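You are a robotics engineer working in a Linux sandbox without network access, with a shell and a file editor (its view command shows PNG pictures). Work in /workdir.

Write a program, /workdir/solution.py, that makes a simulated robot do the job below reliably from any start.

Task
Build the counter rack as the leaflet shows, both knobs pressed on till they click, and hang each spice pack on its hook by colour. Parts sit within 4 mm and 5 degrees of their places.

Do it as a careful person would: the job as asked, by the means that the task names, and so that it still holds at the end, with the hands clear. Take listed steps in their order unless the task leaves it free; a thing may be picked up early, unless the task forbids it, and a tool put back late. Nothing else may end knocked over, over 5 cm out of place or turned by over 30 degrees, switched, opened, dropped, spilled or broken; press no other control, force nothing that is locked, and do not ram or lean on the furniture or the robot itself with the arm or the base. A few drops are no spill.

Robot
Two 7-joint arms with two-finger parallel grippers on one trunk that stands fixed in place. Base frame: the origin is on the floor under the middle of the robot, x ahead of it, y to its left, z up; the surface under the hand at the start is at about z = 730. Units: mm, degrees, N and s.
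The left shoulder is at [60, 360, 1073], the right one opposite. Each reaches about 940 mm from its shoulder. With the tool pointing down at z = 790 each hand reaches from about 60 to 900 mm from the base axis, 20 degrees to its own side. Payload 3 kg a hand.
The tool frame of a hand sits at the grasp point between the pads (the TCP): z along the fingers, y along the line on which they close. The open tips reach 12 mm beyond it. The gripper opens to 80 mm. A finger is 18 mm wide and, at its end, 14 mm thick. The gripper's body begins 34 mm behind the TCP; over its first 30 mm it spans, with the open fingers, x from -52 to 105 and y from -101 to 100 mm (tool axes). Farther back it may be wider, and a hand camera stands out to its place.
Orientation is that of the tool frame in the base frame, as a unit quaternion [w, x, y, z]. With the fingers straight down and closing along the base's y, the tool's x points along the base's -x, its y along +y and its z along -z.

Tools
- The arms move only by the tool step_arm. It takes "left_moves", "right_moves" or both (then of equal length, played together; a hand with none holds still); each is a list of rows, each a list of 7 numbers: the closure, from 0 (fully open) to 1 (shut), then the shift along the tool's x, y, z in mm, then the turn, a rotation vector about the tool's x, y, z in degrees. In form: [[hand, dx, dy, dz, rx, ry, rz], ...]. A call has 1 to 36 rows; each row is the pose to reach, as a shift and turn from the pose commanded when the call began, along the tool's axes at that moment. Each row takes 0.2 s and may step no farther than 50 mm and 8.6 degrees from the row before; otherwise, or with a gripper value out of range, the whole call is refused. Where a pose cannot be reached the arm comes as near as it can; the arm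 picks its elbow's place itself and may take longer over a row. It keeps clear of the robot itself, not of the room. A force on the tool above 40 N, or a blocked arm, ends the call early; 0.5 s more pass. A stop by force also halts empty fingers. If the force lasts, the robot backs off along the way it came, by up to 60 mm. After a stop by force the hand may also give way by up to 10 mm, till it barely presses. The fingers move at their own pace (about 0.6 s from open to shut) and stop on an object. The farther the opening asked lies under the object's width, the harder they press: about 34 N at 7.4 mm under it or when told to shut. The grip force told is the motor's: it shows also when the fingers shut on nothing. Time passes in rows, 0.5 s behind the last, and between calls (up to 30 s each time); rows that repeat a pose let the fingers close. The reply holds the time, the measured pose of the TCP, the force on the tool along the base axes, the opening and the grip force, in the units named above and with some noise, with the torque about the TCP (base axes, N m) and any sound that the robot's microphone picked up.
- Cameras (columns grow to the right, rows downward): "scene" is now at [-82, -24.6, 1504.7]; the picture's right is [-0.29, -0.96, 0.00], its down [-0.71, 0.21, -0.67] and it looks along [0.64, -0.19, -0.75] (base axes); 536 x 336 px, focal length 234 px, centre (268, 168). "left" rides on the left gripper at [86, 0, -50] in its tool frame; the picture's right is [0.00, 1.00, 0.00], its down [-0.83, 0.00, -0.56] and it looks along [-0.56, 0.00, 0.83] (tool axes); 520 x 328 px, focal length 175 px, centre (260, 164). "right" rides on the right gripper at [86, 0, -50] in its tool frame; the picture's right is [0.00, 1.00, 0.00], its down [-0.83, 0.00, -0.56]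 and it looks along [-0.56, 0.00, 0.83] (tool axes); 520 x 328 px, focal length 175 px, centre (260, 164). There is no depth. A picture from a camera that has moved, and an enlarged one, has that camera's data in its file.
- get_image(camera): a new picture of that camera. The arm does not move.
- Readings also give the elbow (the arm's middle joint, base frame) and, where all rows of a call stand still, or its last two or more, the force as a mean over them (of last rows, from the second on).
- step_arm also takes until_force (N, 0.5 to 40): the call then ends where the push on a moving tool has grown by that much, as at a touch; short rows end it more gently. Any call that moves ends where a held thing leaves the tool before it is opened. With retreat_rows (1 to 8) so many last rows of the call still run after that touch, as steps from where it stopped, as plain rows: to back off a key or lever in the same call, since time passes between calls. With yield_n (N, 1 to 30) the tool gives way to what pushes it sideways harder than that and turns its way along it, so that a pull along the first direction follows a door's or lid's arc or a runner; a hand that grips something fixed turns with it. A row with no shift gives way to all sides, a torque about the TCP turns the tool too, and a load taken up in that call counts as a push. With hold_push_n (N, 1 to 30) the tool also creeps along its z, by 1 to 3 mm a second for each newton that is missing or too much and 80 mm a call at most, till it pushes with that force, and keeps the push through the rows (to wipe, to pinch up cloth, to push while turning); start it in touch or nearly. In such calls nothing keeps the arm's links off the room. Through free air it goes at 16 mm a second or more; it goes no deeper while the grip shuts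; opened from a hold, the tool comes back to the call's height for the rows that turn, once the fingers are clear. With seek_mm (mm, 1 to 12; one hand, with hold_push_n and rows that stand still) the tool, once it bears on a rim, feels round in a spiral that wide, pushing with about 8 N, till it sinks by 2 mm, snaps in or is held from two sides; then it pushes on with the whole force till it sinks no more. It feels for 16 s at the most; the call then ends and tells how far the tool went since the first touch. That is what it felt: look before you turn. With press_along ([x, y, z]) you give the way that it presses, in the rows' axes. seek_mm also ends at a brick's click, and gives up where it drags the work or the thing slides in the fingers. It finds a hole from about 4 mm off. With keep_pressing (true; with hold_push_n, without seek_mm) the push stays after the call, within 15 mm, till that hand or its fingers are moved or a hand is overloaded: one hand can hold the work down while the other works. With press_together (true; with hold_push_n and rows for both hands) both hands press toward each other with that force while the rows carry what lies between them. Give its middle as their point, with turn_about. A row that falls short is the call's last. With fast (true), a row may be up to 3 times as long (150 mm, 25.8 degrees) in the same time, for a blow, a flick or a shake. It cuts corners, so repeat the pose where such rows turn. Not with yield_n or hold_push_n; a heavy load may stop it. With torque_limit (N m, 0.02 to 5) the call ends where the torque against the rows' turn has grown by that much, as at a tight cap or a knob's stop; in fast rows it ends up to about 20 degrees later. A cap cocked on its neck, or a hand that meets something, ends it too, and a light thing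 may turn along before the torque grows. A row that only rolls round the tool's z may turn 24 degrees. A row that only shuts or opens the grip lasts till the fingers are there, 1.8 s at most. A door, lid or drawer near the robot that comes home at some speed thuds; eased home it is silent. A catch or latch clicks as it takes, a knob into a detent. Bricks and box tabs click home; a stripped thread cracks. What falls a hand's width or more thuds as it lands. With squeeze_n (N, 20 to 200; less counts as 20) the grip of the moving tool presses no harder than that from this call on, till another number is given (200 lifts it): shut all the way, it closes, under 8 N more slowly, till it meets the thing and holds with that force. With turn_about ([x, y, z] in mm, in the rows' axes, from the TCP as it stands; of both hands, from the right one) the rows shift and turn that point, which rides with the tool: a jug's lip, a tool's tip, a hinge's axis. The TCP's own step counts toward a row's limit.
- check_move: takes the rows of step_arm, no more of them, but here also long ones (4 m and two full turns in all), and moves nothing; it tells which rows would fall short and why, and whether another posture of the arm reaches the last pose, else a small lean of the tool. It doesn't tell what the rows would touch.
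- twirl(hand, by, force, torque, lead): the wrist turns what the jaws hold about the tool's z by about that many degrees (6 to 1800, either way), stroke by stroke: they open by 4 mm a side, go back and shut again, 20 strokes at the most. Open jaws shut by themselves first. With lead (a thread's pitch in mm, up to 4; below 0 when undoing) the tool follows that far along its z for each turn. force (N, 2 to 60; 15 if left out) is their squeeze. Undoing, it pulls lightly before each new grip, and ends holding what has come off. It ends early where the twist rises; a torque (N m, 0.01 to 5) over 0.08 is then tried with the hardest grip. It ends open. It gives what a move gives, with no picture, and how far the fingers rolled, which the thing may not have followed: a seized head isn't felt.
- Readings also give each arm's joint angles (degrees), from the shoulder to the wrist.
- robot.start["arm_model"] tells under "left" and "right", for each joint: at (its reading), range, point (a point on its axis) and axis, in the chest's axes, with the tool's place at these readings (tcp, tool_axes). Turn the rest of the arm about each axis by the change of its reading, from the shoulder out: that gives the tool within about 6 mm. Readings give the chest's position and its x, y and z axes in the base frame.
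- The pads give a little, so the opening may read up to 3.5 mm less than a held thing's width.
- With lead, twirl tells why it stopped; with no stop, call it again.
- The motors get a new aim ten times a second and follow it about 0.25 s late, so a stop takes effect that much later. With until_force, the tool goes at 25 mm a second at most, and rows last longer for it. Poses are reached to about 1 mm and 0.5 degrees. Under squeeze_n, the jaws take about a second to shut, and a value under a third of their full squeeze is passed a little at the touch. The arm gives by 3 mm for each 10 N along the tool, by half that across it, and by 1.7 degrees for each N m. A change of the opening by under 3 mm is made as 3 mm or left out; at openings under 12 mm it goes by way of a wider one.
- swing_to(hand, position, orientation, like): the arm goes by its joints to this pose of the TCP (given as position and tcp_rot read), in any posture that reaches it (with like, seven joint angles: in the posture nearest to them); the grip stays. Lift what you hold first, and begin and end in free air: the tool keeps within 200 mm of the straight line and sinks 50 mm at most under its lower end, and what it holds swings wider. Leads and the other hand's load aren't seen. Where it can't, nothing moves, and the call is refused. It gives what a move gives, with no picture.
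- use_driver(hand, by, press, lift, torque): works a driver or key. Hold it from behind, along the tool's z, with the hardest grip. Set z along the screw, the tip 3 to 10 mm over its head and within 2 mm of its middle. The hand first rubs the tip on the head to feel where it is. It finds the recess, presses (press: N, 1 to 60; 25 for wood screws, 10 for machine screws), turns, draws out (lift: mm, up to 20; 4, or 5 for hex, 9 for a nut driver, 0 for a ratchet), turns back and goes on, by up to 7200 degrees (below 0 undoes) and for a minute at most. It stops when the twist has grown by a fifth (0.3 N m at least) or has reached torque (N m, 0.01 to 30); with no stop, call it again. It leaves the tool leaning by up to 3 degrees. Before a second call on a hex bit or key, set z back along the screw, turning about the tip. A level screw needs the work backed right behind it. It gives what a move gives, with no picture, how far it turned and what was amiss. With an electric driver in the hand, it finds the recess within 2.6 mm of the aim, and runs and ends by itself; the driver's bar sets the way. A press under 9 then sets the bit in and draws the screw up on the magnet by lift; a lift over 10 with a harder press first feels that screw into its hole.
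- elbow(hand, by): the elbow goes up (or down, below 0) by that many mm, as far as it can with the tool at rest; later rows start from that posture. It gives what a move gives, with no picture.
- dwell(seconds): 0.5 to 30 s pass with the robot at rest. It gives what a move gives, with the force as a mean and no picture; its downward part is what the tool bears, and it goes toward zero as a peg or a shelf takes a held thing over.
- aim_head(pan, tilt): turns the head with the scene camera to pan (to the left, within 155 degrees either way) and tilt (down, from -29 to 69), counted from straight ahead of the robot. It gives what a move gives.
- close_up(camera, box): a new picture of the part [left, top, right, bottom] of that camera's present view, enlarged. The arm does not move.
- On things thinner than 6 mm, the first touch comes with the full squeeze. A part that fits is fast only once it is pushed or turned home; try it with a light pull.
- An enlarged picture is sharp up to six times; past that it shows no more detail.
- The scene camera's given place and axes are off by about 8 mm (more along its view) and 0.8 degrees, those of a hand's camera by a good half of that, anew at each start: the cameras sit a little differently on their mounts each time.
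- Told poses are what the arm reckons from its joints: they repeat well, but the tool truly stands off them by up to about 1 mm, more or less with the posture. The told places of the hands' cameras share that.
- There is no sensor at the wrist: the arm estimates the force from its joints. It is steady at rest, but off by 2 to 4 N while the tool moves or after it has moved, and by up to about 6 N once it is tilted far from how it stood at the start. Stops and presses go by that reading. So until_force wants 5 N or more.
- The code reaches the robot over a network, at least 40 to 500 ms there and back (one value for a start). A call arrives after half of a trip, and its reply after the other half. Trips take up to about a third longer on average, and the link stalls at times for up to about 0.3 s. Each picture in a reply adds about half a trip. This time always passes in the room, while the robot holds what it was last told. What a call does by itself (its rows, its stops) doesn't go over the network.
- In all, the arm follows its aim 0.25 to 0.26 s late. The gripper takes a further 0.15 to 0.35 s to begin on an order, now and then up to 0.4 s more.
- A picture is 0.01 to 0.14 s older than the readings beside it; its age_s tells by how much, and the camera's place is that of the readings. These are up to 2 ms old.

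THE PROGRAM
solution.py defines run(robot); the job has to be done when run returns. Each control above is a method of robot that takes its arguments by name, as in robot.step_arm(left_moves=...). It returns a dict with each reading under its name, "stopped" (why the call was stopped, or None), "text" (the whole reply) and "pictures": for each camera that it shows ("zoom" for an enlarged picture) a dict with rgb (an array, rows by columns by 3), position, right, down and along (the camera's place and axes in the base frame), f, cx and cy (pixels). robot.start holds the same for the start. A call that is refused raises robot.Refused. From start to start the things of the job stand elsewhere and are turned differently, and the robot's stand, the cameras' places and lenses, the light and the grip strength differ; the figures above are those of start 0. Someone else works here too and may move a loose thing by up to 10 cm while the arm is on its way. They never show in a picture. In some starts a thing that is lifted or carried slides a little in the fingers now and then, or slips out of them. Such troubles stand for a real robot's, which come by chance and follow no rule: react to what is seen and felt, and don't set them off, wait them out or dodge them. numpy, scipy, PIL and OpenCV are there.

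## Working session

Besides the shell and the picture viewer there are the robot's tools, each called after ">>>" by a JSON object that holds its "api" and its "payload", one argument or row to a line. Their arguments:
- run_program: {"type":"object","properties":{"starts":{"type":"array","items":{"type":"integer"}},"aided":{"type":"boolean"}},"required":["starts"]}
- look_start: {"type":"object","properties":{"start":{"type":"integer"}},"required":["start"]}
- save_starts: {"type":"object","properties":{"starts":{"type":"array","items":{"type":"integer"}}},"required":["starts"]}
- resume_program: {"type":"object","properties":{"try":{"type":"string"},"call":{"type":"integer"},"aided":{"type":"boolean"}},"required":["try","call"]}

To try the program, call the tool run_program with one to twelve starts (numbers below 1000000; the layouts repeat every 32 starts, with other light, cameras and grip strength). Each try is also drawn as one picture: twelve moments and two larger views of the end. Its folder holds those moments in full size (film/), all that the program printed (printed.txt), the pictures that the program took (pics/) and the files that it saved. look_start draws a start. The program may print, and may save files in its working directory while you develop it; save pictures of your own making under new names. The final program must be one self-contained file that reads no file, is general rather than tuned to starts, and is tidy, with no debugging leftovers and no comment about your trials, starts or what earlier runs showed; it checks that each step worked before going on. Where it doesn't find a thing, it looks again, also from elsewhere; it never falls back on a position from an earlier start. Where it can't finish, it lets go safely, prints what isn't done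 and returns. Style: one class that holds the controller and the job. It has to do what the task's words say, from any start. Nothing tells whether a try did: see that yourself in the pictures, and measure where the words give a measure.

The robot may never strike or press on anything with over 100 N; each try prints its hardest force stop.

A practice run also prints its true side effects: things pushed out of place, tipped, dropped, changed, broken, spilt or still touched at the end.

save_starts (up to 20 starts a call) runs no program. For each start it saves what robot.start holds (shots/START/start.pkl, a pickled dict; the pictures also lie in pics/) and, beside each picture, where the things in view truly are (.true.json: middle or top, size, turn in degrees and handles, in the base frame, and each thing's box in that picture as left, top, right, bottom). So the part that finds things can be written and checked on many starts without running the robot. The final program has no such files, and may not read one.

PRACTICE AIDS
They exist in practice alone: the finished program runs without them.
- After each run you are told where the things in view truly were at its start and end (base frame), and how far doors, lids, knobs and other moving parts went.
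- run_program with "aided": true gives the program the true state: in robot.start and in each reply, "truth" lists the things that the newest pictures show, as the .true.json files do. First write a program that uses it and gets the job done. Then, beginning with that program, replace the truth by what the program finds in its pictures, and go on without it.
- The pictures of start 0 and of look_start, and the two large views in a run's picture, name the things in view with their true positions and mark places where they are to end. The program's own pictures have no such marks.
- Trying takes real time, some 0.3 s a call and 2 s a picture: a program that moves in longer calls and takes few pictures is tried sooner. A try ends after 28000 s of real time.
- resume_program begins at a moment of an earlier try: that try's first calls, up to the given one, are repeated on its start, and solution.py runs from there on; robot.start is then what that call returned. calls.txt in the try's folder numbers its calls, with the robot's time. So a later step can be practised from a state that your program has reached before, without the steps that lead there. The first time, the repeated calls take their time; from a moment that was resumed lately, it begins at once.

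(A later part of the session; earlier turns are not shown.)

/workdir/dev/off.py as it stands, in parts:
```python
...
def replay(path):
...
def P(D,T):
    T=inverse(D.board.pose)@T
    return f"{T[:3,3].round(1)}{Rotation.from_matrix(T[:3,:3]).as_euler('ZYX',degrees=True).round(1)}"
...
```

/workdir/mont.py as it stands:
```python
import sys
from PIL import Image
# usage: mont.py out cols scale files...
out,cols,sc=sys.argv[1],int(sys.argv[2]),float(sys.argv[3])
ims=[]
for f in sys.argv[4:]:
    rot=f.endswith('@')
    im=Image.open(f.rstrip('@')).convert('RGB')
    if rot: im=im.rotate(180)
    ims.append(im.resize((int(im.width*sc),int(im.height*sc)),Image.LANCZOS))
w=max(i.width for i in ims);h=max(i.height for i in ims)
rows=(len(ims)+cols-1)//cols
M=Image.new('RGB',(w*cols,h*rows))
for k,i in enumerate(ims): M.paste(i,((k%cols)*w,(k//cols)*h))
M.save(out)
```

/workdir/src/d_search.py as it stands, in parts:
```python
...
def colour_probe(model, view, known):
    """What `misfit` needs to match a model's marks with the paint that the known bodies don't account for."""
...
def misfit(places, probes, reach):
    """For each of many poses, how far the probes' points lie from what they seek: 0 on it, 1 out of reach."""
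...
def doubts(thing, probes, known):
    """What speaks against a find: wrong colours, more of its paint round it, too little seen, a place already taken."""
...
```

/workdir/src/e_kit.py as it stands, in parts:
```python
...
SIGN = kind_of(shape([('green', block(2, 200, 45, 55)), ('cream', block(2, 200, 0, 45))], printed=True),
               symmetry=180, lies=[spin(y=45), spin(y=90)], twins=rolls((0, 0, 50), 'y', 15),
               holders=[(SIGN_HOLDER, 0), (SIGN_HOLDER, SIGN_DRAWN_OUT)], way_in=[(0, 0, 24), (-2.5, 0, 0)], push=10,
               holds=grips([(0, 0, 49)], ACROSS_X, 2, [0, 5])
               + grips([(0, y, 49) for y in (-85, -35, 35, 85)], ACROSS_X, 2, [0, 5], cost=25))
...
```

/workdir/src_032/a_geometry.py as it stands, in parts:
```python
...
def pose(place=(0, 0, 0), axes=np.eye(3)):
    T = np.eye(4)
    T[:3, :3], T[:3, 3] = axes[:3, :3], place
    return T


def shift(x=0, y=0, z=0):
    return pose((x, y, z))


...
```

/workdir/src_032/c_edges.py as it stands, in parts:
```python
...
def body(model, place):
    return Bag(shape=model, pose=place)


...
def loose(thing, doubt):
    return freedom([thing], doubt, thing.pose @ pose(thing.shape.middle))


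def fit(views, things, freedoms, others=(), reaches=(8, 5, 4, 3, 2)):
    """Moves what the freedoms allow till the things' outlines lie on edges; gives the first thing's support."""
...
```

>>> {"api": "run_program", "payload": {
  "starts": [23,27,30,68,0,15,73,78,96,101,106,20]
}}

```text
start 23: the program ran to its end; ended at 1160 s after 601 calls; force stops 0; side effects: none; picture: runs/033_start23/film.png
truly, at the start (base frame, mm): rack post middle [720.0, -65.0, 833.0], turned -90.0 degrees; rack post middle [720.0, -495.0, 833.0], turned -90.0 degrees; hook rail middle [496.0, -280.0, 765.0], turned -90.0 degrees; display hook middle [629.0, -51.0, 753.0], turned 109.0 degrees; pepper pack middle [560.0, -520.0, 802.0], turned -90.0 degrees; display hook middle [487.0, -6.0, 745.0], turned -36.0 degrees; turmeric pack middle [650.0, -520.0, 802.0], turned -90.0 degrees; display hook middle [631.0, 0.0, 756.0], turned -90.0 degrees; chilli pack middle [560.0, -608.0, 802.0], turned -90.0 degrees; display hook middle [609.0, 164.0, 741.0], turned 147.0 degrees; cinnamon pack middle [650.0, -608.0, 802.0], turned -90.0 degrees; card sign middle [755.0, -280.0, 767.0], turned -90.0 degrees; post knob middle [441.0, -77.0, 750.0], turned 79.0 degrees; post knob middle [444.0, -423.0, 750.0], turned -132.0 degrees; counter rack work board middle [605.0, -280.0, 753.0], turned -90.0 degrees; rack foot middle [648.0, -280.0, 763.0], turned -90.0 degrees
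truly, at the end (base frame, mm): rack post middle [675.0, -140.0, 837.0], turned -89.0 degrees; rack post middle [675.0, -420.0, 837.0], turned 18.0 degrees; hook rail middle [676.0, -279.0, 921.0], turned -90.0 degrees; display hook middle [645.0, -312.0, 918.0], turned -90.0 degrees; pepper pack middle [645.0, -184.0, 871.0], turned -91.0 degrees; display hook middle [645.0, -375.0, 918.0], turned -90.0 degrees; turmeric pack middle [645.0, -247.0, 871.0], turned -89.0 degrees; display hook middle [645.0, -247.0, 918.0], turned -90.0 degrees; chilli pack middle [645.0, -311.0, 871.0], turned -90.0 degrees; display hook middle [645.0, -184.0, 918.0], turned -90.0 degrees; cinnamon pack middle [645.0, -375.0, 871.0], turned -90.0 degrees; card sign middle [682.0, -279.0, 948.0], turned -90.0 degrees; post knob middle [675.0, -420.0, 930.0], turned 104.0 degrees; post knob middle [675.0, -140.0, 930.0], turned -40.0 degrees
truly, parts that move: kitchen scale tare button slides from 0 (shut) to 2 (open) mm: -0 at the start, -0 to -0 on the way, -0 at the end
The rack is built and the packs hang on it.
2858s cpu 367 rail: part slipped out of fingers; laid rail r; laid hook r; laid hook r; laid hook r; laid hook r; sign: fingers did not close on part as planned

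start 27: the program ran to its end; ended at 988 s after 538 calls; force stops 0; side effects: none; picture: runs/033_start27/film.png
truly, at the start (base frame, mm): rack post middle [670.0, -65.0, 833.0], turned -90.0 degrees; rack post middle [670.0, -495.0, 833.0], turned -90.0 degrees; hook rail middle [446.0, -280.0, 765.0], turned -90.0 degrees; display hook middle [549.0, -20.0, 745.0], turned -96.0 degrees; pepper pack middle [510.0, -520.0, 802.0], turned -90.0 degrees; display hook middle [437.0, 25.0, 745.0], turned -96.0 degrees; turmeric pack middle [600.0, -520.0, 802.0], turned -90.0 degrees; display hook middle [663.0, 61.0, 745.0], turned 60.0 degrees; chilli pack middle [510.0, -608.0, 802.0], turned -90.0 degrees; display hook middle [552.0, 116.0, 745.0], turned 66.0 degrees; cinnamon pack middle [600.0, -608.0, 802.0], turned -90.0 degrees; card sign middle [705.0, -280.0, 767.0], turned -90.0 degrees; post knob middle [401.0, -96.0, 750.0], turned 92.0 degrees; post knob middle [381.0, -423.0, 750.0], turned -170.0 degrees; rack foot middle [597.0, -280.0, 763.0], turned -90.0 degrees; counter rack work board middle [555.0, -280.0, 753.0], turned -90.0 degrees
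truly, at the end (base frame, mm): rack post middle [624.0, -140.0, 837.0], turned 13.0 degrees; rack post middle [625.0, -420.0, 837.0], turned 80.0 degrees; hook rail middle [624.0, -280.0, 921.0], turned -90.0 degrees; display hook middle [594.0, -376.0, 918.0], turned -90.0 degrees; pepper pack middle [594.0, -183.0, 871.0], turned -90.0 degrees; display hook middle [594.0, -248.0, 918.0], turned -90.0 degrees; turmeric pack middle [593.0, -248.0, 871.0], turned -90.0 degrees; display hook middle [594.0, -312.0, 918.0], turned -90.0 degrees; chilli pack middle [592.0, -312.0, 871.0], turned -91.0 degrees; display hook middle [594.0, -184.0, 918.0], turned -90.0 degrees; cinnamon pack middle [593.0, -376.0, 871.0], turned -91.0 degrees; card sign middle [631.0, -280.0, 948.0], turned -90.0 degrees; post knob middle [624.0, -140.0, 930.0], turned 150.0 degrees; post knob middle [625.0, -421.0, 930.0], turned -44.0 degrees
truly, parts that move: kitchen scale tare button slides from 0 (shut) to 2 (open) mm: -0 at the start, -0 to -0 on the way, -0 at the end
The rack is built and the packs hang on it.
2614s cpu 286 hook 2: part slipped out of fingers; laid hook r

start 30: the program ran to its end; ended at 1198 s after 591 calls; force stops 0; side effects: none; picture: runs/033_start30/film.png
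truly, at the start (base frame, mm): rack post middle [570.0, -65.0, 833.0], turned -90.0 degrees; rack post middle [570.0, -495.0, 833.0], turned -90.0 degrees; hook rail middle [360.0, -360.0, 764.0], turned 95.0 degrees; display hook middle [481.0, -55.0, 756.0], turned -90.0 degrees; pepper pack middle [410.0, -520.0, 802.0], turned -90.0 degrees; display hook middle [495.0, 15.0, 753.0], turned 55.0 degrees; turmeric pack middle [500.0, -520.0, 802.0], turned -90.0 degrees; display hook middle [627.0, 1.0, 741.0], turned 72.0 degrees; chilli pack middle [410.0, -608.0, 802.0], turned -90.0 degrees; display hook middle [488.0, 129.0, 745.0], turned 162.0 degrees; cinnamon pack middle [500.0, -608.0, 802.0], turned -90.0 degrees; card sign middle [605.0, -280.0, 767.0], turned -90.0 degrees; post knob middle [313.0, -35.0, 750.0], turned -42.0 degrees; post knob middle [289.0, -374.0, 750.0], turned -43.0 degrees; counter rack leaflet middle [752.0, -375.0, 863.0], turned -90.0 degrees; rack foot middle [498.0, -280.0, 763.0], turned -90.0 degrees
truly, at the end (base frame, mm): rack post middle [525.0, -140.0, 837.0], turned -33.0 degrees; rack post middle [525.0, -420.0, 837.0], turned 119.0 degrees; hook rail middle [525.0, -279.0, 921.0], turned -90.0 degrees; display hook middle [494.0, -183.0, 918.0], turned -90.0 degrees; pepper pack middle [493.0, -183.0, 871.0], turned -90.0 degrees; display hook middle [494.0, -247.0, 918.0], turned -90.0 degrees; turmeric pack middle [492.0, -247.0, 871.0], turned -90.0 degrees; display hook middle [494.0, -311.0, 918.0], turned -90.0 degrees; chilli pack middle [491.0, -311.0, 871.0], turned -91.0 degrees; display hook middle [494.0, -376.0, 918.0], turned -90.0 degrees; cinnamon pack middle [494.0, -376.0, 871.0], turned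 -91.0 degrees; card sign middle [531.0, -280.0, 948.0], turned -90.0 degrees; post knob middle [524.0, -140.0, 930.0], turned -23.0 degrees; post knob middle [525.0, -420.0, 930.0], turned 11.0 degrees
truly, parts that move: kitchen scale tare button slides from 0 (shut) to 2 (open) mm: -0 at the start, -0 to -0 on the way, -0 at the end
The rack is built and the packs hang on it.
2855s cpu 327 laid knob r; short; laid hook r; hook 1: part slipped out of fingers; hook 1: part slipped out of fingers

start 68: the program ran to its end; ended at 907 s after 475 calls; force stops 0; side effects: none; picture: runs/033_start68/film.png
truly, at the start (base frame, mm): rack post middle [670.0, -65.0, 833.0], turned -90.0 degrees; rack post middle [670.0, -495.0, 833.0], turned -90.0 degrees; hook rail middle [476.0, -213.0, 761.0], turned -104.0 degrees; display hook middle [581.0, -55.0, 756.0], turned -90.0 degrees; pepper pack middle [510.0, -520.0, 802.0], turned -90.0 degrees; display hook middle [600.0, 37.0, 745.0], turned 102.0 degrees; turmeric pack middle [600.0, -520.0, 802.0], turned -90.0 degrees; display hook middle [581.0, 0.0, 756.0], turned -90.0 degrees; chilli pack middle [510.0, -608.0, 802.0], turned -90.0 degrees; display hook middle [592.0, 133.0, 745.0], turned 106.0 degrees; cinnamon pack middle [600.0, -608.0, 802.0], turned -90.0 degrees; card sign middle [705.0, -280.0, 767.0], turned -90.0 degrees; post knob middle [397.0, -51.0, 750.0], turned -156.0 degrees; post knob middle [440.0, -502.0, 750.0], turned -34.0 degrees; kitchen scale tare button middle [714.0, 345.0, 779.0], slid to -0.0 (shut 0.0, open 2.0); kitchen scale middle [800.0, 400.0, 769.0], turned -90.0 degrees
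truly, at the end (base frame, mm): rack post middle [625.0, -140.0, 837.0], turned 15.0 degrees; rack post middle [625.0, -420.0, 837.0], turned 3.0 degrees; hook rail middle [625.0, -280.0, 921.0], turned -90.0 degrees; display hook middle [595.0, -248.0, 918.0], turned -90.0 degrees; pepper pack middle [593.0, -184.0, 871.0], turned -91.0 degrees; display hook middle [595.0, -184.0, 918.0], turned -90.0 degrees; turmeric pack middle [592.0, -248.0, 871.0], turned -91.0 degrees; display hook middle [595.0, -312.0, 918.0], turned -90.0 degrees; chilli pack middle [594.0, -312.0, 871.0], turned -91.0 degrees; display hook middle [595.0, -376.0, 918.0], turned -90.0 degrees; cinnamon pack middle [594.0, -376.0, 871.0], turned -91.0 degrees; card sign middle [632.0, -280.0, 948.0], turned -90.0 degrees; post knob middle [625.0, -140.0, 930.0], turned -112.0 degrees; post knob middle [625.0, -420.0, 930.0], turned 61.0 degrees
truly, parts that move: kitchen scale tare button slides from 0 (shut) to 2 (open) mm: -0 at the start, -0 to -0 on the way, -0 at the end
The rack is built and the packs hang on it.
2391s cpu 269 laid hook r

start 0: the program ran to its end; ended at 1093 s after 575 calls; force stops 0; side effects: none; picture: runs/033_start0/film.png
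truly, at the start (base frame, mm): rack post middle [620.0, -65.0, 833.0], turned -90.0 degrees; rack post middle [620.0, -495.0, 833.0], turned -90.0 degrees; hook rail middle [396.0, -280.0, 765.0], turned -90.0 degrees; display hook middle [531.0, -55.0, 756.0], turned -90.0 degrees; pepper pack middle [460.0, -520.0, 802.0], turned -90.0 degrees; display hook middle [445.0, 26.0, 745.0], turned 13.0 degrees; turmeric pack middle [550.0, -520.0, 802.0], turned -90.0 degrees; display hook middle [556.0, 0.0, 753.0], turned -36.0 degrees; chilli pack middle [460.0, -608.0, 802.0], turned -90.0 degrees; display hook middle [506.0, 136.0, 745.0], turned -115.0 degrees; cinnamon pack middle [550.0, -608.0, 802.0], turned -90.0 degrees; card sign middle [655.0, -280.0, 767.0], turned -90.0 degrees; post knob middle [393.0, -25.0, 750.0], turned 77.0 degrees; post knob middle [331.0, -415.0, 750.0], turned -167.0 degrees; kitchen scale tare button middle [664.0, 345.0, 779.0], slid to -0.0 (shut 0.0, open 2.0); rack foot middle [548.0, -280.0, 763.0], turned -90.0 degrees
truly, at the end (base frame, mm): rack post middle [575.0, -140.0, 837.0], turned -101.0 degrees; rack post middle [575.0, -420.0, 837.0], turned -51.0 degrees; hook rail middle [575.0, -280.0, 921.0], turned -90.0 degrees; display hook middle [545.0, -184.0, 918.0], turned -90.0 degrees; pepper pack middle [543.0, -184.0, 871.0], turned -91.0 degrees; display hook middle [545.0, -312.0, 918.0], turned -90.0 degrees; turmeric pack middle [543.0, -248.0, 871.0], turned -90.0 degrees; display hook middle [545.0, -248.0, 918.0], turned -90.0 degrees; chilli pack middle [545.0, -312.0, 871.0], turned -90.0 degrees; display hook middle [545.0, -376.0, 918.0], turned -90.0 degrees; cinnamon pack middle [545.0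, -376.0, 871.0], turned -91.0 degrees; card sign middle [582.0, -280.0, 948.0], turned -90.0 degrees; post knob middle [574.0, -140.0, 930.0], turned 102.0 degrees; post knob middle [575.0, -420.0, 930.0], turned -52.0 degrees
truly, parts that move: kitchen scale tare button slides from 0 (shut) to 2 (open) mm: -0 at the start, -0 to -0 on the way, -0 at the end
The rack is built and the packs hang on it.
2751s cpu 314 laid knob r; laid hook r; laid hook r; laid hook r; laid hook r; miss hook

start 15: the program ran to its end; ended at 1077 s after 541 calls; force stops 0; side effects: none; picture: runs/033_start15/film.png
truly, at the start (base frame, mm): rack post middle [520.0, -15.0, 833.0], turned -90.0 degrees; rack post middle [520.0, -445.0, 833.0], turned -90.0 degrees; hook rail middle [329.0, -171.0, 757.0], turned -88.0 degrees; display hook middle [431.0, -5.0, 756.0], turned -90.0 degrees; pepper pack middle [360.0, -470.0, 802.0], turned -90.0 degrees; display hook middle [346.0, 50.0, 756.0], turned -90.0 degrees; turmeric pack middle [450.0, -470.0, 802.0], turned -90.0 degrees; display hook middle [467.0, 71.0, 745.0], turned -75.0 degrees; chilli pack middle [360.0, -558.0, 802.0], turned -90.0 degrees; display hook middle [366.0, 177.0, 745.0], turned 173.0 degrees; cinnamon pack middle [450.0, -558.0, 802.0], turned -90.0 degrees; card sign middle [555.0, -230.0, 767.0], turned -90.0 degrees; post knob middle [313.0, 13.0, 750.0], turned 42.0 degrees; counter rack leaflet middle [711.0, -257.0, 863.0], turned -89.0 degrees; rack foot middle [447.0, -230.0, 763.0], turned -90.0 degrees; counter rack work board middle [405.0, -230.0, 753.0], turned -90.0 degrees
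truly, at the end (base frame, mm): rack post middle [475.0, -90.0, 837.0], turned -5.0 degrees; rack post middle [475.0, -370.0, 837.0], turned 89.0 degrees; hook rail middle [475.0, -230.0, 921.0], turned -90.0 degrees; display hook middle [444.0, -134.0, 918.0], turned -90.0 degrees; pepper pack middle [441.0, -134.0, 871.0], turned -91.0 degrees; display hook middle [444.0, -197.0, 918.0], turned -90.0 degrees; turmeric pack middle [442.0, -197.0, 871.0], turned -91.0 degrees; display hook middle [444.0, -262.0, 918.0], turned -90.0 degrees; chilli pack middle [444.0, -262.0, 871.0], turned -91.0 degrees; display hook middle [444.0, -326.0, 918.0], turned -90.0 degrees; cinnamon pack middle [443.0, -326.0, 871.0], turned -90.0 degrees; card sign middle [481.0, -229.0, 948.0], turned -90.0 degrees; post knob middle [474.0, -90.0, 930.0], turned 80.0 degrees; post knob middle [475.0, -370.0, 930.0], turned -49.0 degrees; label card middle [550.0, 755.0, 761.0], its own corners [[516.0, 786.0, 760.0], [534.0, 711.0, 760.0], [585.0, 723.0, 760.0], [566.0, 799.0, 760.0]], 100% lying open; marker pen middle [560.0, 580.0, 769.0], turned -172.0 degrees
truly, parts that move: kitchen scale tare button slides from 0 (shut) to 2 (open) mm: -0 at the start, -0 to -0 on the way, -0 at the end
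The rack is built and the packs hang on it.
2681s cpu 324 laid knob r; laid hook r; short; green pack: part slipped out of fingers

start 73: the program ran to its end; ended at 1038 s after 550 calls; force stops 0; side effects: none; picture: runs/033_start73/film.png
truly, at the start (base frame, mm): rack post middle [620.0, -65.0, 833.0], turned -90.0 degrees; rack post middle [620.0, -495.0, 833.0], turned -90.0 degrees; hook rail middle [396.0, -280.0, 765.0], turned -90.0 degrees; display hook middle [502.0, -79.0, 745.0], turned -61.0 degrees; pepper pack middle [460.0, -520.0, 802.0], turned -90.0 degrees; display hook middle [368.0, 73.0, 745.0], turned -70.0 degrees; turmeric pack middle [550.0, -520.0, 802.0], turned -90.0 degrees; display hook middle [603.0, 110.0, 745.0], turned 155.0 degrees; chilli pack middle [460.0, -608.0, 802.0], turned -90.0 degrees; display hook middle [476.0, 105.0, 745.0], turned -38.0 degrees; cinnamon pack middle [550.0, -608.0, 802.0], turned -90.0 degrees; card sign middle [655.0, -280.0, 767.0], turned -90.0 degrees; post knob middle [343.0, -36.0, 750.0], turned 140.0 degrees; post knob middle [377.0, -463.0, 750.0], turned -78.0 degrees; counter rack work board middle [505.0, -280.0, 753.0], turned -90.0 degrees; rack foot middle [548.0, -280.0, 763.0], turned -90.0 degrees
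truly, at the end (base frame, mm): rack post middle [575.0, -140.0, 837.0], turned 76.0 degrees; rack post middle [575.0, -420.0, 837.0], turned 47.0 degrees; hook rail middle [575.0, -281.0, 921.0], turned -90.0 degrees; display hook middle [545.0, -248.0, 918.0], turned -90.0 degrees; pepper pack middle [541.0, -185.0, 871.0], turned -89.0 degrees; display hook middle [545.0, -377.0, 918.0], turned -90.0 degrees; turmeric pack middle [541.0, -248.0, 871.0], turned -90.0 degrees; display hook middle [545.0, -313.0, 918.0], turned -90.0 degrees; chilli pack middle [542.0, -313.0, 871.0], turned -91.0 degrees; display hook middle [544.0, -184.0, 918.0], turned -90.0 degrees; cinnamon pack middle [543.0, -378.0, 871.0], turned -87.0 degrees; card sign middle [582.0, -280.0, 948.0], turned -90.0 degrees; post knob middle [574.0, -140.0, 930.0], turned -160.0 degrees; post knob middle [575.0, -420.0, 930.0], turned 6.0 degrees
truly, parts that move: kitchen scale tare button slides from 0 (shut) to 2 (open) mm: -0 at the start, -0 to -0 on the way, -0 at the end
The rack is built and the packs hang on it.
2670s cpu 297 left knob: part is no longer where it was seen; laid hook r; red pack: part slipped out of fingers; laid chilli r

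start 78: the program ran to its end; ended at 1063 s after 489 calls; force stops 0; side effects: none; picture: runs/033_start78/film.png
truly, at the start (base frame, mm): rack post middle [620.0, -65.0, 833.0], turned -90.0 degrees; rack post middle [620.0, -495.0, 833.0], turned -90.0 degrees; hook rail middle [448.0, -292.0, 757.0], turned 93.0 degrees; display hook middle [528.0, -67.0, 753.0], turned 122.0 degrees; pepper pack middle [460.0, -520.0, 802.0], turned -90.0 degrees; display hook middle [392.0, 49.0, 745.0], turned -53.0 degrees; turmeric pack middle [550.0, -520.0, 802.0], turned -90.0 degrees; display hook middle [506.0, 7.0, 745.0], turned -19.0 degrees; chilli pack middle [460.0, -608.0, 802.0], turned -90.0 degrees; cinnamon pack middle [550.0, -608.0, 802.0], turned -90.0 degrees; card sign middle [655.0, -280.0, 767.0], turned -90.0 degrees; post knob middle [362.0, -94.0, 750.0], turned 65.0 degrees; post knob middle [366.0, -536.0, 750.0], turned -80.0 degrees; counter rack work board middle [505.0, -280.0, 753.0], turned -90.0 degrees; rack foot middle [548.0, -280.0, 763.0], turned -90.0 degrees; counter rack leaflet middle [821.0, -211.0, 863.0], turned -89.0 degrees
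truly, at the end (base frame, mm): rack post middle [575.0, -140.0, 837.0], turned -56.0 degrees; rack post middle [575.0, -420.0, 837.0], turned 45.0 degrees; hook rail middle [575.0, -280.0, 921.0], turned -90.0 degrees; display hook middle [545.0, -312.0, 918.0], turned -90.0 degrees; pepper pack middle [544.0, -184.0, 871.0], turned -90.0 degrees; display hook middle [545.0, -184.0, 918.0], turned -90.0 degrees; turmeric pack middle [543.0, -247.0, 871.0], turned -90.0 degrees; display hook middle [545.0, -248.0, 918.0], turned -90.0 degrees; chilli pack middle [544.0, -311.0, 871.0], turned -90.0 degrees; display hook middle [545.0, -376.0, 918.0], turned -90.0 degrees; cinnamon pack middle [544.0, -376.0, 871.0], turned -90.0 degrees; card sign middle [582.0, -280.0, 948.0], turned -90.0 degrees; post knob middle [575.0, -140.0, 930.0], turned 102.0 degrees; post knob middle [575.0, -420.0, 930.0], turned 4.0 degrees
truly, parts that move: kitchen scale tare button slides from 0 (shut) to 2 (open) mm: -0 at the start, -0 to -0 on the way, -0 at the end
The rack is built and the packs hang on it.
2699s cpu 279 laid hook r

start 96: the program ran to its end; ended at 1060 s after 530 calls; force stops 0; side effects: none; picture: runs/033_start96/film.png
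truly, at the start (base frame, mm): rack post middle [620.0, -65.0, 833.0], turned -90.0 degrees; rack post middle [620.0, -495.0, 833.0], turned -90.0 degrees; hook rail middle [396.0, -280.0, 765.0], turned -90.0 degrees; display hook middle [531.0, -55.0, 756.0], turned -90.0 degrees; pepper pack middle [460.0, -520.0, 802.0], turned -90.0 degrees; display hook middle [445.0, 26.0, 745.0], turned 13.0 degrees; turmeric pack middle [550.0, -520.0, 802.0], turned -90.0 degrees; display hook middle [556.0, 0.0, 753.0], turned -36.0 degrees; chilli pack middle [460.0, -608.0, 802.0], turned -90.0 degrees; display hook middle [506.0, 136.0, 745.0], turned -115.0 degrees; cinnamon pack middle [550.0, -608.0, 802.0], turned -90.0 degrees; card sign middle [655.0, -280.0, 767.0], turned -90.0 degrees; post knob middle [393.0, -25.0, 750.0], turned 77.0 degrees; post knob middle [331.0, -415.0, 750.0], turned -167.0 degrees; rack foot middle [547.0, -280.0, 763.0], turned -90.0 degrees; counter rack work board middle [505.0, -280.0, 753.0], turned -90.0 degrees
truly, at the end (base frame, mm): rack post middle [575.0, -140.0, 837.0], turned -49.0 degrees; rack post middle [575.0, -420.0, 837.0], turned 9.0 degrees; hook rail middle [575.0, -281.0, 921.0], turned -90.0 degrees; display hook middle [545.0, -313.0, 918.0], turned -90.0 degrees; pepper pack middle [544.0, -185.0, 871.0], turned -90.0 degrees; display hook middle [545.0, -377.0, 918.0], turned -90.0 degrees; turmeric pack middle [544.0, -249.0, 871.0], turned -90.0 degrees; display hook middle [545.0, -249.0, 918.0], turned -90.0 degrees; chilli pack middle [543.0, -312.0, 871.0], turned -90.0 degrees; display hook middle [545.0, -185.0, 918.0], turned -90.0 degrees; cinnamon pack middle [543.0, -376.0, 871.0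], turned -90.0 degrees; card sign middle [582.0, -280.0, 948.0], turned -90.0 degrees; post knob middle [575.0, -140.0, 930.0], turned 73.0 degrees; post knob middle [575.0, -420.0, 930.0], turned -54.0 degrees
truly, parts that move: kitchen scale tare button slides from 0 (shut) to 2 (open) mm: -0 at the start, -0 to -0 on the way, -0 at the end
The rack is built and the packs hang on it.
2704s cpu 302 laid knob r; laid hook r; laid hook r

start 101: the program ran to its end; ended at 1099 s after 532 calls; force stops 0; side effects: none; picture: runs/033_start101/film.png
truly, at the start (base frame, mm): rack post middle [670.0, -65.0, 833.0], turned -90.0 degrees; rack post middle [670.0, -495.0, 833.0], turned -90.0 degrees; hook rail middle [433.0, -311.0, 764.0], turned 115.0 degrees; display hook middle [623.0, -37.0, 745.0], turned 81.0 degrees; pepper pack middle [510.0, -520.0, 802.0], turned -90.0 degrees; display hook middle [477.0, -15.0, 748.0], turned -68.0 degrees; turmeric pack middle [600.0, -520.0, 802.0], turned -90.0 degrees; display hook middle [607.0, 67.0, 745.0], turned 32.0 degrees; chilli pack middle [510.0, -608.0, 802.0], turned -90.0 degrees; display hook middle [570.0, 143.0, 745.0], turned 80.0 degrees; cinnamon pack middle [600.0, -608.0, 802.0], turned -90.0 degrees; card sign middle [705.0, -280.0, 767.0], turned -90.0 degrees; post knob middle [417.0, -26.0, 750.0], turned 176.0 degrees; post knob middle [435.0, -485.0, 750.0], turned -90.0 degrees; counter rack work board middle [555.0, -280.0, 753.0], turned -90.0 degrees; rack foot middle [598.0, -280.0, 763.0], turned -90.0 degrees
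truly, at the end (base frame, mm): rack post middle [625.0, -140.0, 837.0], turned -11.0 degrees; rack post middle [625.0, -420.0, 837.0], turned 11.0 degrees; hook rail middle [625.0, -281.0, 921.0], turned -90.0 degrees; display hook middle [594.0, -249.0, 918.0], turned -90.0 degrees; pepper pack middle [592.0, -185.0, 871.0], turned -90.0 degrees; display hook middle [595.0, -377.0, 918.0], turned -90.0 degrees; turmeric pack middle [592.0, -248.0, 871.0], turned -90.0 degrees; display hook middle [595.0, -313.0, 918.0], turned -90.0 degrees; chilli pack middle [593.0, -312.0, 871.0], turned -90.0 degrees; display hook middle [594.0, -185.0, 918.0], turned -90.0 degrees; cinnamon pack middle [593.0, -378.0, 871.0], turned -89.0 degrees; card sign middle [632.0, -280.0, 948.0], turned -90.0 degrees; post knob middle [625.0, -420.0, 930.0], turned -130.0 degrees; post knob middle [625.0, -140.0, 930.0], turned 27.0 degrees
truly, parts that move: kitchen scale tare button slides from 0 (shut) to 2 (open) mm: -0 at the start, -0 to -0 on the way, -0 at the end
The rack is built and the packs hang on it.
2834s cpu 306 laid hook r; laid hook r; laid hook r

start 106: the program ran to its end; ended at 1035 s after 496 calls; force stops 0; side effects: none; picture: runs/033_start106/film.png
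truly, at the start (base frame, mm): rack post middle [720.0, -115.0, 833.0], turned -90.0 degrees; rack post middle [720.0, -545.0, 833.0], turned -90.0 degrees; hook rail middle [539.0, -348.0, 757.0], turned 80.0 degrees; display hook middle [675.0, -101.0, 748.0], turned 87.0 degrees; pepper pack middle [560.0, -570.0, 802.0], turned -90.0 degrees; display hook middle [528.0, -60.0, 745.0], turned 29.0 degrees; turmeric pack middle [650.0, -570.0, 802.0], turned -90.0 degrees; display hook middle [666.0, -28.0, 745.0], turned -79.0 degrees; chilli pack middle [560.0, -658.0, 802.0], turned -90.0 degrees; display hook middle [605.0, 60.0, 745.0], turned -146.0 degrees; cinnamon pack middle [650.0, -658.0, 802.0], turned -90.0 degrees; card sign middle [755.0, -330.0, 767.0], turned -90.0 degrees; post knob middle [457.0, -95.0, 750.0], turned 41.0 degrees; post knob middle [477.0, -605.0, 750.0], turned -2.0 degrees; kitchen scale tare button middle [764.0, 295.0, 779.0], slid to -0.0 (shut 0.0, open 2.0); kitchen scale middle [850.0, 350.0, 769.0], turned -90.0 degrees
truly, at the end (base frame, mm): rack post middle [675.0, -190.0, 837.0], turned 153.0 degrees; rack post middle [675.0, -470.0, 837.0], turned -101.0 degrees; hook rail middle [674.0, -330.0, 921.0], turned -90.0 degrees; display hook middle [644.0, -426.0, 918.0], turned -90.0 degrees; pepper pack middle [641.0, -234.0, 871.0], turned -90.0 degrees; display hook middle [644.0, -362.0, 918.0], turned -90.0 degrees; turmeric pack middle [642.0, -299.0, 871.0], turned -90.0 degrees; display hook middle [644.0, -299.0, 918.0], turned -90.0 degrees; chilli pack middle [644.0, -362.0, 871.0], turned -90.0 degrees; display hook middle [644.0, -235.0, 918.0], turned -90.0 degrees; cinnamon pack middle [642.0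, -426.0, 871.0], turned -90.0 degrees; card sign middle [681.0, -329.0, 948.0], turned -90.0 degrees; post knob middle [674.0, -470.0, 930.0], turned 76.0 degrees
truly, parts that move: kitchen scale tare button slides from 0 (shut) to 2 (open) mm: -0 at the start, -0 to -0 on the way, -0 at the end
The rack is built and the packs hang on it.
2642s cpu 281 laid hook r; laid hook r

start 20: the program ran to its end; ended at 965 s after 509 calls; force stops 0; side effects: none; picture: runs/033_start20/film.png
truly, at the start (base frame, mm): rack post middle [570.0, -15.0, 833.0], turned -90.0 degrees; rack post middle [570.0, -445.0, 833.0], turned -90.0 degrees; hook rail middle [346.0, -230.0, 765.0], turned -90.0 degrees; display hook middle [504.0, -21.0, 745.0], turned 92.0 degrees; pepper pack middle [410.0, -470.0, 802.0], turned -90.0 degrees; display hook middle [328.0, 19.0, 745.0], turned -89.0 degrees; turmeric pack middle [500.0, -470.0, 802.0], turned -90.0 degrees; display hook middle [563.0, 86.0, 745.0], turned 105.0 degrees; chilli pack middle [410.0, -558.0, 802.0], turned -90.0 degrees; display hook middle [479.0, 143.0, 745.0], turned 59.0 degrees; cinnamon pack middle [500.0, -558.0, 802.0], turned -90.0 degrees; card sign middle [605.0, -230.0, 767.0], turned -90.0 degrees; post knob middle [280.0, -18.0, 750.0], turned -73.0 degrees; post knob middle [286.0, -344.0, 750.0], turned 161.0 degrees; rack foot middle [498.0, -230.0, 763.0], turned -90.0 degrees; counter rack work board middle [455.0, -230.0, 753.0], turned -90.0 degrees
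truly, at the end (base frame, mm): rack post middle [525.0, -90.0, 837.0], turned 39.0 degrees; rack post middle [525.0, -370.0, 837.0], turned -3.0 degrees; hook rail middle [525.0, -230.0, 921.0], turned -90.0 degrees; display hook middle [495.0, -326.0, 918.0], turned -90.0 degrees; pepper pack middle [494.0, -133.0, 871.0], turned -90.0 degrees; display hook middle [495.0, -197.0, 918.0], turned -90.0 degrees; turmeric pack middle [494.0, -197.0, 871.0], turned -91.0 degrees; display hook middle [495.0, -261.0, 918.0], turned -90.0 degrees; chilli pack middle [493.0, -261.0, 871.0], turned -90.0 degrees; display hook middle [495.0, -134.0, 918.0], turned -90.0 degrees; cinnamon pack middle [492.0, -326.0, 871.0], turned -89.0 degrees; card sign middle [533.0, -229.0, 948.0], turned -90.0 degrees; post knob middle [525.0, -90.0, 930.0], turned -20.0 degrees; post knob middle [525.0, -370.0, 930.0], turned -174.0 degrees
truly, parts that move: kitchen scale tare button slides from 0 (shut) to 2 (open) mm: -0 at the start, -0 to -0 on the way, -0 at the end
The rack is built and the packs hang on it.
2544s cpu 291 short; laid knob r; laid hook r
```

```bash
cd /workdir; for s in 23 0; do echo == $s; sed -n '/===== hook 2/,/===== green/p' runs/033_start$s/log.txt | grep -v "measure\|locate\|offset\|swing" | cut -c6-170 | sed 's/(right hand): the force on the tool changed by as mu.*\] \[/[/'; done; sed -n '/===== sign/,$p' runs/033_start23/log.txt | head -20 | cut -c6-170
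```

```text
== 23
c243 ===== hook 2
c249   search hook 0.76 [-41.5 221.7 13.9][-160.8  -3.7  -0.5]
c249 plan seat inf 6.0s
c249 plan lay 50 3.8s right w 16 [-43.9 220.8  27.7] y-161 l[  9. -25.] 34 28 -> [-158.8  177.5   27.7] y45 l[-20.  20.] 26 21
c256   grip 15.2 [1.1, -0.5, -1.0] [  38.   40.  -11.  123.  -14.   -9. -153.]
c261 ===== hook 2
c267   search hook 0.80 [ 6.8 280.5 15.9][-0.1 -0.6 1.5]
c267 plan seat 75 3.3s right w 16 [  3.2 280.1  30.4] y180 l[ 2. -1.] 34 21 -> [ 19.7  31.6 194. ] y-180 l[-0. -0.] 26 44
c273   grip 15.2 [1.0, 1.1, 0.8] [  19.   50.   14.   91.  -16.   40. -139.]
c289     step_arm  stopped in row 18 [ 19.6  31.7 194.8] y-180 l[ 1. -0.]
c289   press True 6.0 from [-0.  -0.4 16.9] to [1.  0.6 0.3] [1.3, 1.8, -0.3]
c293 ===== hook 3
c300   search hook 0.65 [-166.4 169.8  13.5][ 44.7 -22.2  0. ]
c300 plan seat 107 2.8s right w 16 [-172.6  163.7   25.6] y45 l[ 16. -16.] 34 22 -> [ 19.7 -32.4 194. ] y0 l[-0. -0.] 26 75
c308   grip 15.2 [1.4, -0.2, -1.4] [ -6.  38.  41. 145.  39. -24. -61.]
c310     travel [ 19.6 -32.5 231. ] y0 l[-0.  0.] [1.7 0.6] [ 44.  21. -42. 112.  18.  53.  -7.] [  4.  17.   0. 112.   0.  52.   4.] 
c323     step_arm  stopped in row 17 [ 20.4 -31.7 194.4] y0 l[-0. -1.]
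c323   press True 6.0 from [ 0.  -0.2 17. ] to [ 0.6 -0.2  0.7] [0.0, 0.9, 0.7]
c327 ===== hook 1
c333   search hook 0.70 [-149.3 346.2  8.1][ 50.9  1.1 -88.8]
c333 plan seat inf 2.4s
c333 plan lay 137 4.1s right w 14 [-163.2  357.7   19.5] y141 l[-28. -33.] 32 43 -> [-183.4  180.5   33.9] y-135 l[-25.  25.] 24 54
c340   grip 13.2 [0.2, -0.5, 4.1] [ 67.  46. -13. 103. -47.  51. -48.]
c344 ===== hook 1
c350   search hook 0.61 [-201.8 157.9  7.6][156.3  0.1 -89.9]
c350 plan seat inf 0.6s
c350 plan lay 170 3.5s right w 14 [-207.8  144.2   21.1] y66 l[ 27. -12.] 32 68 -> [-199.   173.5   28.9] y90 l[-60.  -0.] 24 62
c357   grip 12.9 [0.7, 0.2, -0.7] [  29.   24.    2.  140.  121.   20. -155.]
c362 ===== hook 1
c367   search hook 0.72 [-51. 426.9 14. ][-122.9 -32.3  0.3]
c367 plan seat 240 11.0s left w 16 [-43.3 439.   25.3] y57 l[-40.  25.] 34 42 -> [ 17.   95.6 196.7] y-180 l[  0. -15.] 26 91
c367 plan lay 31 3.1s right w 16 [-48.7 430.5  27.4] y57 l[-2.  1.] 34 6 -> [-158.8  377.5   27.6] y-135 l[-20.  20.] 26 25
c373   grip 15.2 [0.5, 0.0, 1.8] [ 48.  61.  -7.  68.   6.  55. -16.]
c378 ===== hook 1
c384   search hook 0.73 [-167.3 369.  13.4][ 45.1 -22.6  0.8]
c384 plan seat 75 2.1s right w 16 [-176.4  359.5   26.9] y-135 l[ 17. -15.] 34 19 -> [ 16.1  95.6 197.1] y-180 l[-0. -0.] 26 25
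c391   grip 15.2 [1.0, -0.3, -1.5] [  48.   38.   -3.  126.   -7.   -7. -171.]
c404     step_arm  stopped in row 17 [ 15.9  95.9 196.8] y180 l[-0.  0.]
c404   press True 6.0 from [-0.1  0.1 16.8] to [ 0.4 -0.3  0.4] [1.3, 1.2, 2.1]
c408 ===== hook 4
c413   search hook 0.75 [-193.9 160.8  13.2][-175.7 -22.8  0.3]
c413 plan seat 91 3.9s right w 16 [-183.2  161.7   27.3] y4 l[-1.  8.] 34 10 -> [ 18.8 -96.4 196.7] y-180 l[-0. 15.] 26 50
c420   grip 15.2 [2.2, 1.1, 0.8] [ 33.  26.  -2. 136.  12.  26.  16.]
c435     step_arm  stopped in row 19 [ 18.  -94.4 197.4] y180 l[ 0. 14.]
c435   press True 6.0 from [-0.4 -0.4 17.5] to [1.3 0.9 0.2] [2.0, -0.3, 0.4]
c439 ===== green pack
== 0
c216 ===== hook 2
c221   search hook 0.65 [ 7.6 224.2 15. ][-0.4 0.8 0.7]
c221 plan seat 214 5.1s right w 16 [  2.8 224.1  31.3] y179 l[  0. -29.] 34 59 -> [ 18.6  31.7 195.9] y-180 l[  0. -30.] 26 149
c221 plan lay 84 3.5s right w 16 [  2.8 224.1  31.3] y179 l[  0. -29.] 34 59 -> [-185.4  188.3   30.3] y45 l[-20.  20.] 26 20
c226   grip 15.4 [2.8, -0.8, 2.9] [ 34.  34.  -6. 120. -94.  11. -58.]
c231 ===== hook 2
c236   search hook 0.75 [ 23.3 299.1 13.5][54. -4.8 -0.9]
c236 plan seat 111 3.9s right w 16 [ 19.7 294.5  30.2] y-126 l[-9.  5.] 34 33 -> [ 19.2  31.7 196.9] y-180 l[ 0. 15.] 26 48
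c242   grip 15.4 [-2.0, 0.0, -1.0] [  19.   46.   20.   98.  -23.   49. -183.]
c258     step_arm  stopped in row 18 [ 19.4  32.1 196.2] y180 l[ 0. 14.]
c258   press True 6.0 from [ 0.1  0.2 17.5] to [ 0.8  0.4 -0. ] [-1.7, -1.0, 0.4]
c262 ===== hook 3
c269   search hook 0.70 [-203.  205.9  7. ][-153.7  0.  91.1]
c269 plan seat inf 1.2s
c269 plan lay 137 4.5s right w 14 [-211.2  222.4   17.7] y116 l[-41. -20.] 32 45 -> [-153.4  153.    34. ] y-135 l[-25.  26.] 24 52
c274   grip 13.1 [1.4, -0.2, 1.3] [ 58.  30.   2. 132. -47.  58. -16.]
c279 ===== hook 3
c284   search hook 0.64 [-107.4 327.4  12.9][104.2 -21.3  0.1]
c284 plan seat inf 5.1s
c284 plan lay 77 1.7s right w 14 [-105.3  319.3   34.2] y14 l[21.  5.] 32 30 -> [-190.1  373.8   36.7] y45 l[-0. -0.] 24 7
c293   grip 12.8 [-1.1, -3.3, 0.0] [ 29.  32.  17. 127.  44.  16. -13.]
c295     step_arm  stopped in row 9 [-190.4  374.2   36.9] y45 l[-0. -0.]
c297 ===== hook 3
c303   search hook 0.73 [-176.  134.7  7.1][-73.6  0.3 91. ]
c303 plan seat inf 2.7s
c303 plan lay 223 9.5s right w 14 [-193.7  129.4   17.9] y-164 l[ 13. -44.] 32 132 -> [-153.4  153.    34. ] y-135 l[-25.  26.] 24 52
c309   grip 13.1 [0.7, -2.5, 1.5] [  30.   19.    9.  160. -156.   46.   -3.]
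c314 ===== hook 3
c321   search hook 0.68 [-183.6 367.3  13.1][135. -22.4  0.3]
c321 plan seat 73 2.9s right w 16 [-177.3  361.1   25.2] y-45 l[16. 16.] 34 20 -> [ 20.1 -32.3 194.2] y-180 l[ 0. -0.] 26 43
c328   grip 15.4 [-2.7, -1.3, 0.9] [ 52.  32.   1. 125.  50.  29.  52.]
c343     step_arm  stopped in row 17 [ 19.9 -32.4 193.6] y179 l[-0. -0.]
c343   press True 6.0 from [ 0.   0.3 16.9] to [0.7 0.2 0.2] [-0.7, -1.3, 0.7]
c347 ===== hook 1
c354   search hook 0.61 [-161.2 155.5  12.8][-47.3 -22.5  0.1]
c354 plan seat 77 0.7s right w 16 [-167.1  161.9   24.9] y133 l[-16. -15.] 34 24 -> [ 20.1  95.7 194.3] y-180 l[ 0. -0.] 26 43
c362   grip 15.4 [-0.7, 0.3, 0.4] [ 46.  20.  -7. 147. -63.  24. -33.]
c376     step_arm  stopped in row 18 [ 19.7  95.5 193.3] y-180 l[-0. -0.]
c376   press True 6.0 from [ 0.6  0.4 16.8] to [ 0.6  0.4 -0.2] [-0.9, -0.1, 1.6]
c380 ===== hook 4
c385   search hook 0.74 [-20.5 405.8 12.8][-25.5 -22.1 -0.1]
c385 plan seat 69 3.0s right w 16 [-28.3 409.5  25. ] y154 l[-10. -20.] 34 16 -> [ 20.  -96.3 194.2] y-180 l[ 0. -0.] 26 43
c390   grip 15.4 [1.2, 0.7, 0.4] [ 71.  49. -23. 100. -10.  30. -90.]
c406     step_arm  stopped in row 16 [ 20.5 -96.5 197.6] y-180 l[-0.  0.]
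c406   press False 6.0 from [-0.3  0.3 17.1] to [ 1.3 -0.3  4.1] [-1.4, 0.5, 1.4]
c420     step_arm  stopped in row 19 [ 20.4 -96.2 197.6] y-180 l[-0.  2.]
c420   press True 6.6000000000000005 from [-0.9  1.  17.5] to [0.5 0.1 0.6] [-1.1, -0.4, 1.2]
c424 ===== green pack
c540 ===== sign
c547   search sign 0.47 [ 82.3 -89.8  0. ][179.  34.7 -1.4]
c547 locate d086 sign
c547 plan seat 150 6.0s right w 2 [  53.9 -177.9   43.1] y105 l[28. -7.] 20 80 -> [ 37.2 -87.9 232.9] y90 l[30. -0.] 12 35
c550   measure d087 0.48 [] 2 free [ 2.3  1.   0.2 -2.8 -1.7  1. ] base 
c553   grip 0.0 [2.8, 0.1, -0.3] [ -23.   43.   12.  102.   31.   39. -146.]
c554 TROUBLE RuntimeError('the fingers did not close on the part as planned')
c557     swing [ -25.   19.   10.   99.   27.   63. -135.] -> [ -18.   19.    2.   99.   30.   64. -137.]
c557 ===== sign
c562   search sign 0.77 [ 106.8 -158.8  -0.7][0. 0.5 0.3]
c562 locate d088 sign
c562 plan seat 79 1.8s right w 2 [ 107.5 -244.1   54. ] y90 l[0. 0.] 20 37 -> [ 37.2 -85.4 233.6] y90 l[0. 0.] 12 7
c565   measure d089 0.83 [] 2 free [-0.1 -0.1  0.1  0.5 -0.3  0.1] base 
c568   grip 1.7 [2.9, 0.6, 0.1] [  -8.   50.   -7.   85.    8.   45. -108.]
c571   measure d090 0.92 [90, 90, 61] 2 hand [-0.9 -0.1 -0.4  0.3  0.8  0.3] base [-2.6  1.   0.2  0.  -0.1 -0.2]
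c575   measure d091 0.90 [90, 90, 64] 2 hand [-0.2  0.1  0.6  0.5 -0.2 -0.2] base [-2.4  1.3  0.2 -0.  -0.1 -0.3]
c579   press True 10.0 from [ 2.5  0.3 23.5] to [ 1.4  0.1 -0.8] [3.3, 0.9, 7.6]
c583   measure d092 0.85 [] 2 free [-1.6  0.2 -0.6 -0.   0.3  0. ] base [-3.3  1.4  0.8 -0.  -0.1 -0.2]
c583   offset sign 0.61 [-1.4  0.2 -2.  -0.1  0.2 -0.2]
c583 ===== straighten
```

```bash
cd /workdir && python mont.py /tmp/a.png 1 1 runs/033_start23/d086_locate.jpg runs/033_start23/d088_locate.jpg; cd dev;  export PYTHONWARNINGS=ignore; cat > t35.py <<'EOF'
from off import *
D=replay(f'../runs/033_start23/d086.pkl'); kind=SIGN
probes=[colour_probe(kind.shape,v,D.bodies) for v in D.views]
for h in (D.hint,D.board.pose@shift(107.5,-158)):
    t=body(kind.shape,h); a=P(D,t.pose); c=[misfit(t.pose[None],[p],5) for p in probes]; q=fit(D.views,[t],[loose(t,(3,6))],D.bodies,reaches=(6,4,3,2))
    print(a,c,round(q,2),P(D,t.pose),round(doubts(t,probes,D.bodies),2))
EOF
python t35.py; cd ..; grep -h -A2 "===== sign" runs/03*/log.txt | grep search | awk '{print $5}' | sort | tr '\n' ' '; grep -n "sign" runs/033_start23/log.txt | head
```

```text
[ 106.4 -159.     0.1][0.2 0.3 0.1] [array([0.71]), array([0.63]), array([0.65])] 0.7 [ 109.3 -158.5    5. ][ 0.1 -4.4  0.1] 0.12
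[ 107.5 -158.     0. ][0. 0. 0.] [array([0.72]), array([0.63]), array([0.63])] 0.72 [ 107.5 -158.1   -0. ][0.2 0.2 0.2] 0.1
0.47 0.65 0.67 0.69 0.70 0.70 0.71 0.72 0.73 0.74 0.75 0.75 0.76 0.76 0.76 0.77 0.77 0.77 0.78 0.79 0.79 0.79 0.80 0.80 0.80 0.80 0.80 0.80 0.80 0.81 0.81 0.81 0.81 0.82 0.84 11:  90 c34 ===== draw_out_sign
20: 250 c50   search sign 0.33 [ 106.2 -105.8  32.8][175.  46.4 -5.2]
21: 256 c50   search sign 0.84 [107.7 -0.4 -0.2][-0.1 -1.2 0.1]
42: 482 c55   search sign 0.82 [107.5  0.8 -0.5][ 0. -0.5 0.1]
43: 482 c55 locate d004 sign
262:2651 c540 ===== sign
263:2681 c547   search sign 0.47 [ 82.3 -89.8  0. ][179.  34.7 -1.4]
264:2681 c547 locate d086 sign
270:2719 c557 ===== sign
271:2729 c562   search sign 0.77 [ 106.8 -158.8  -0.7][0. 0.5 0.3]
```

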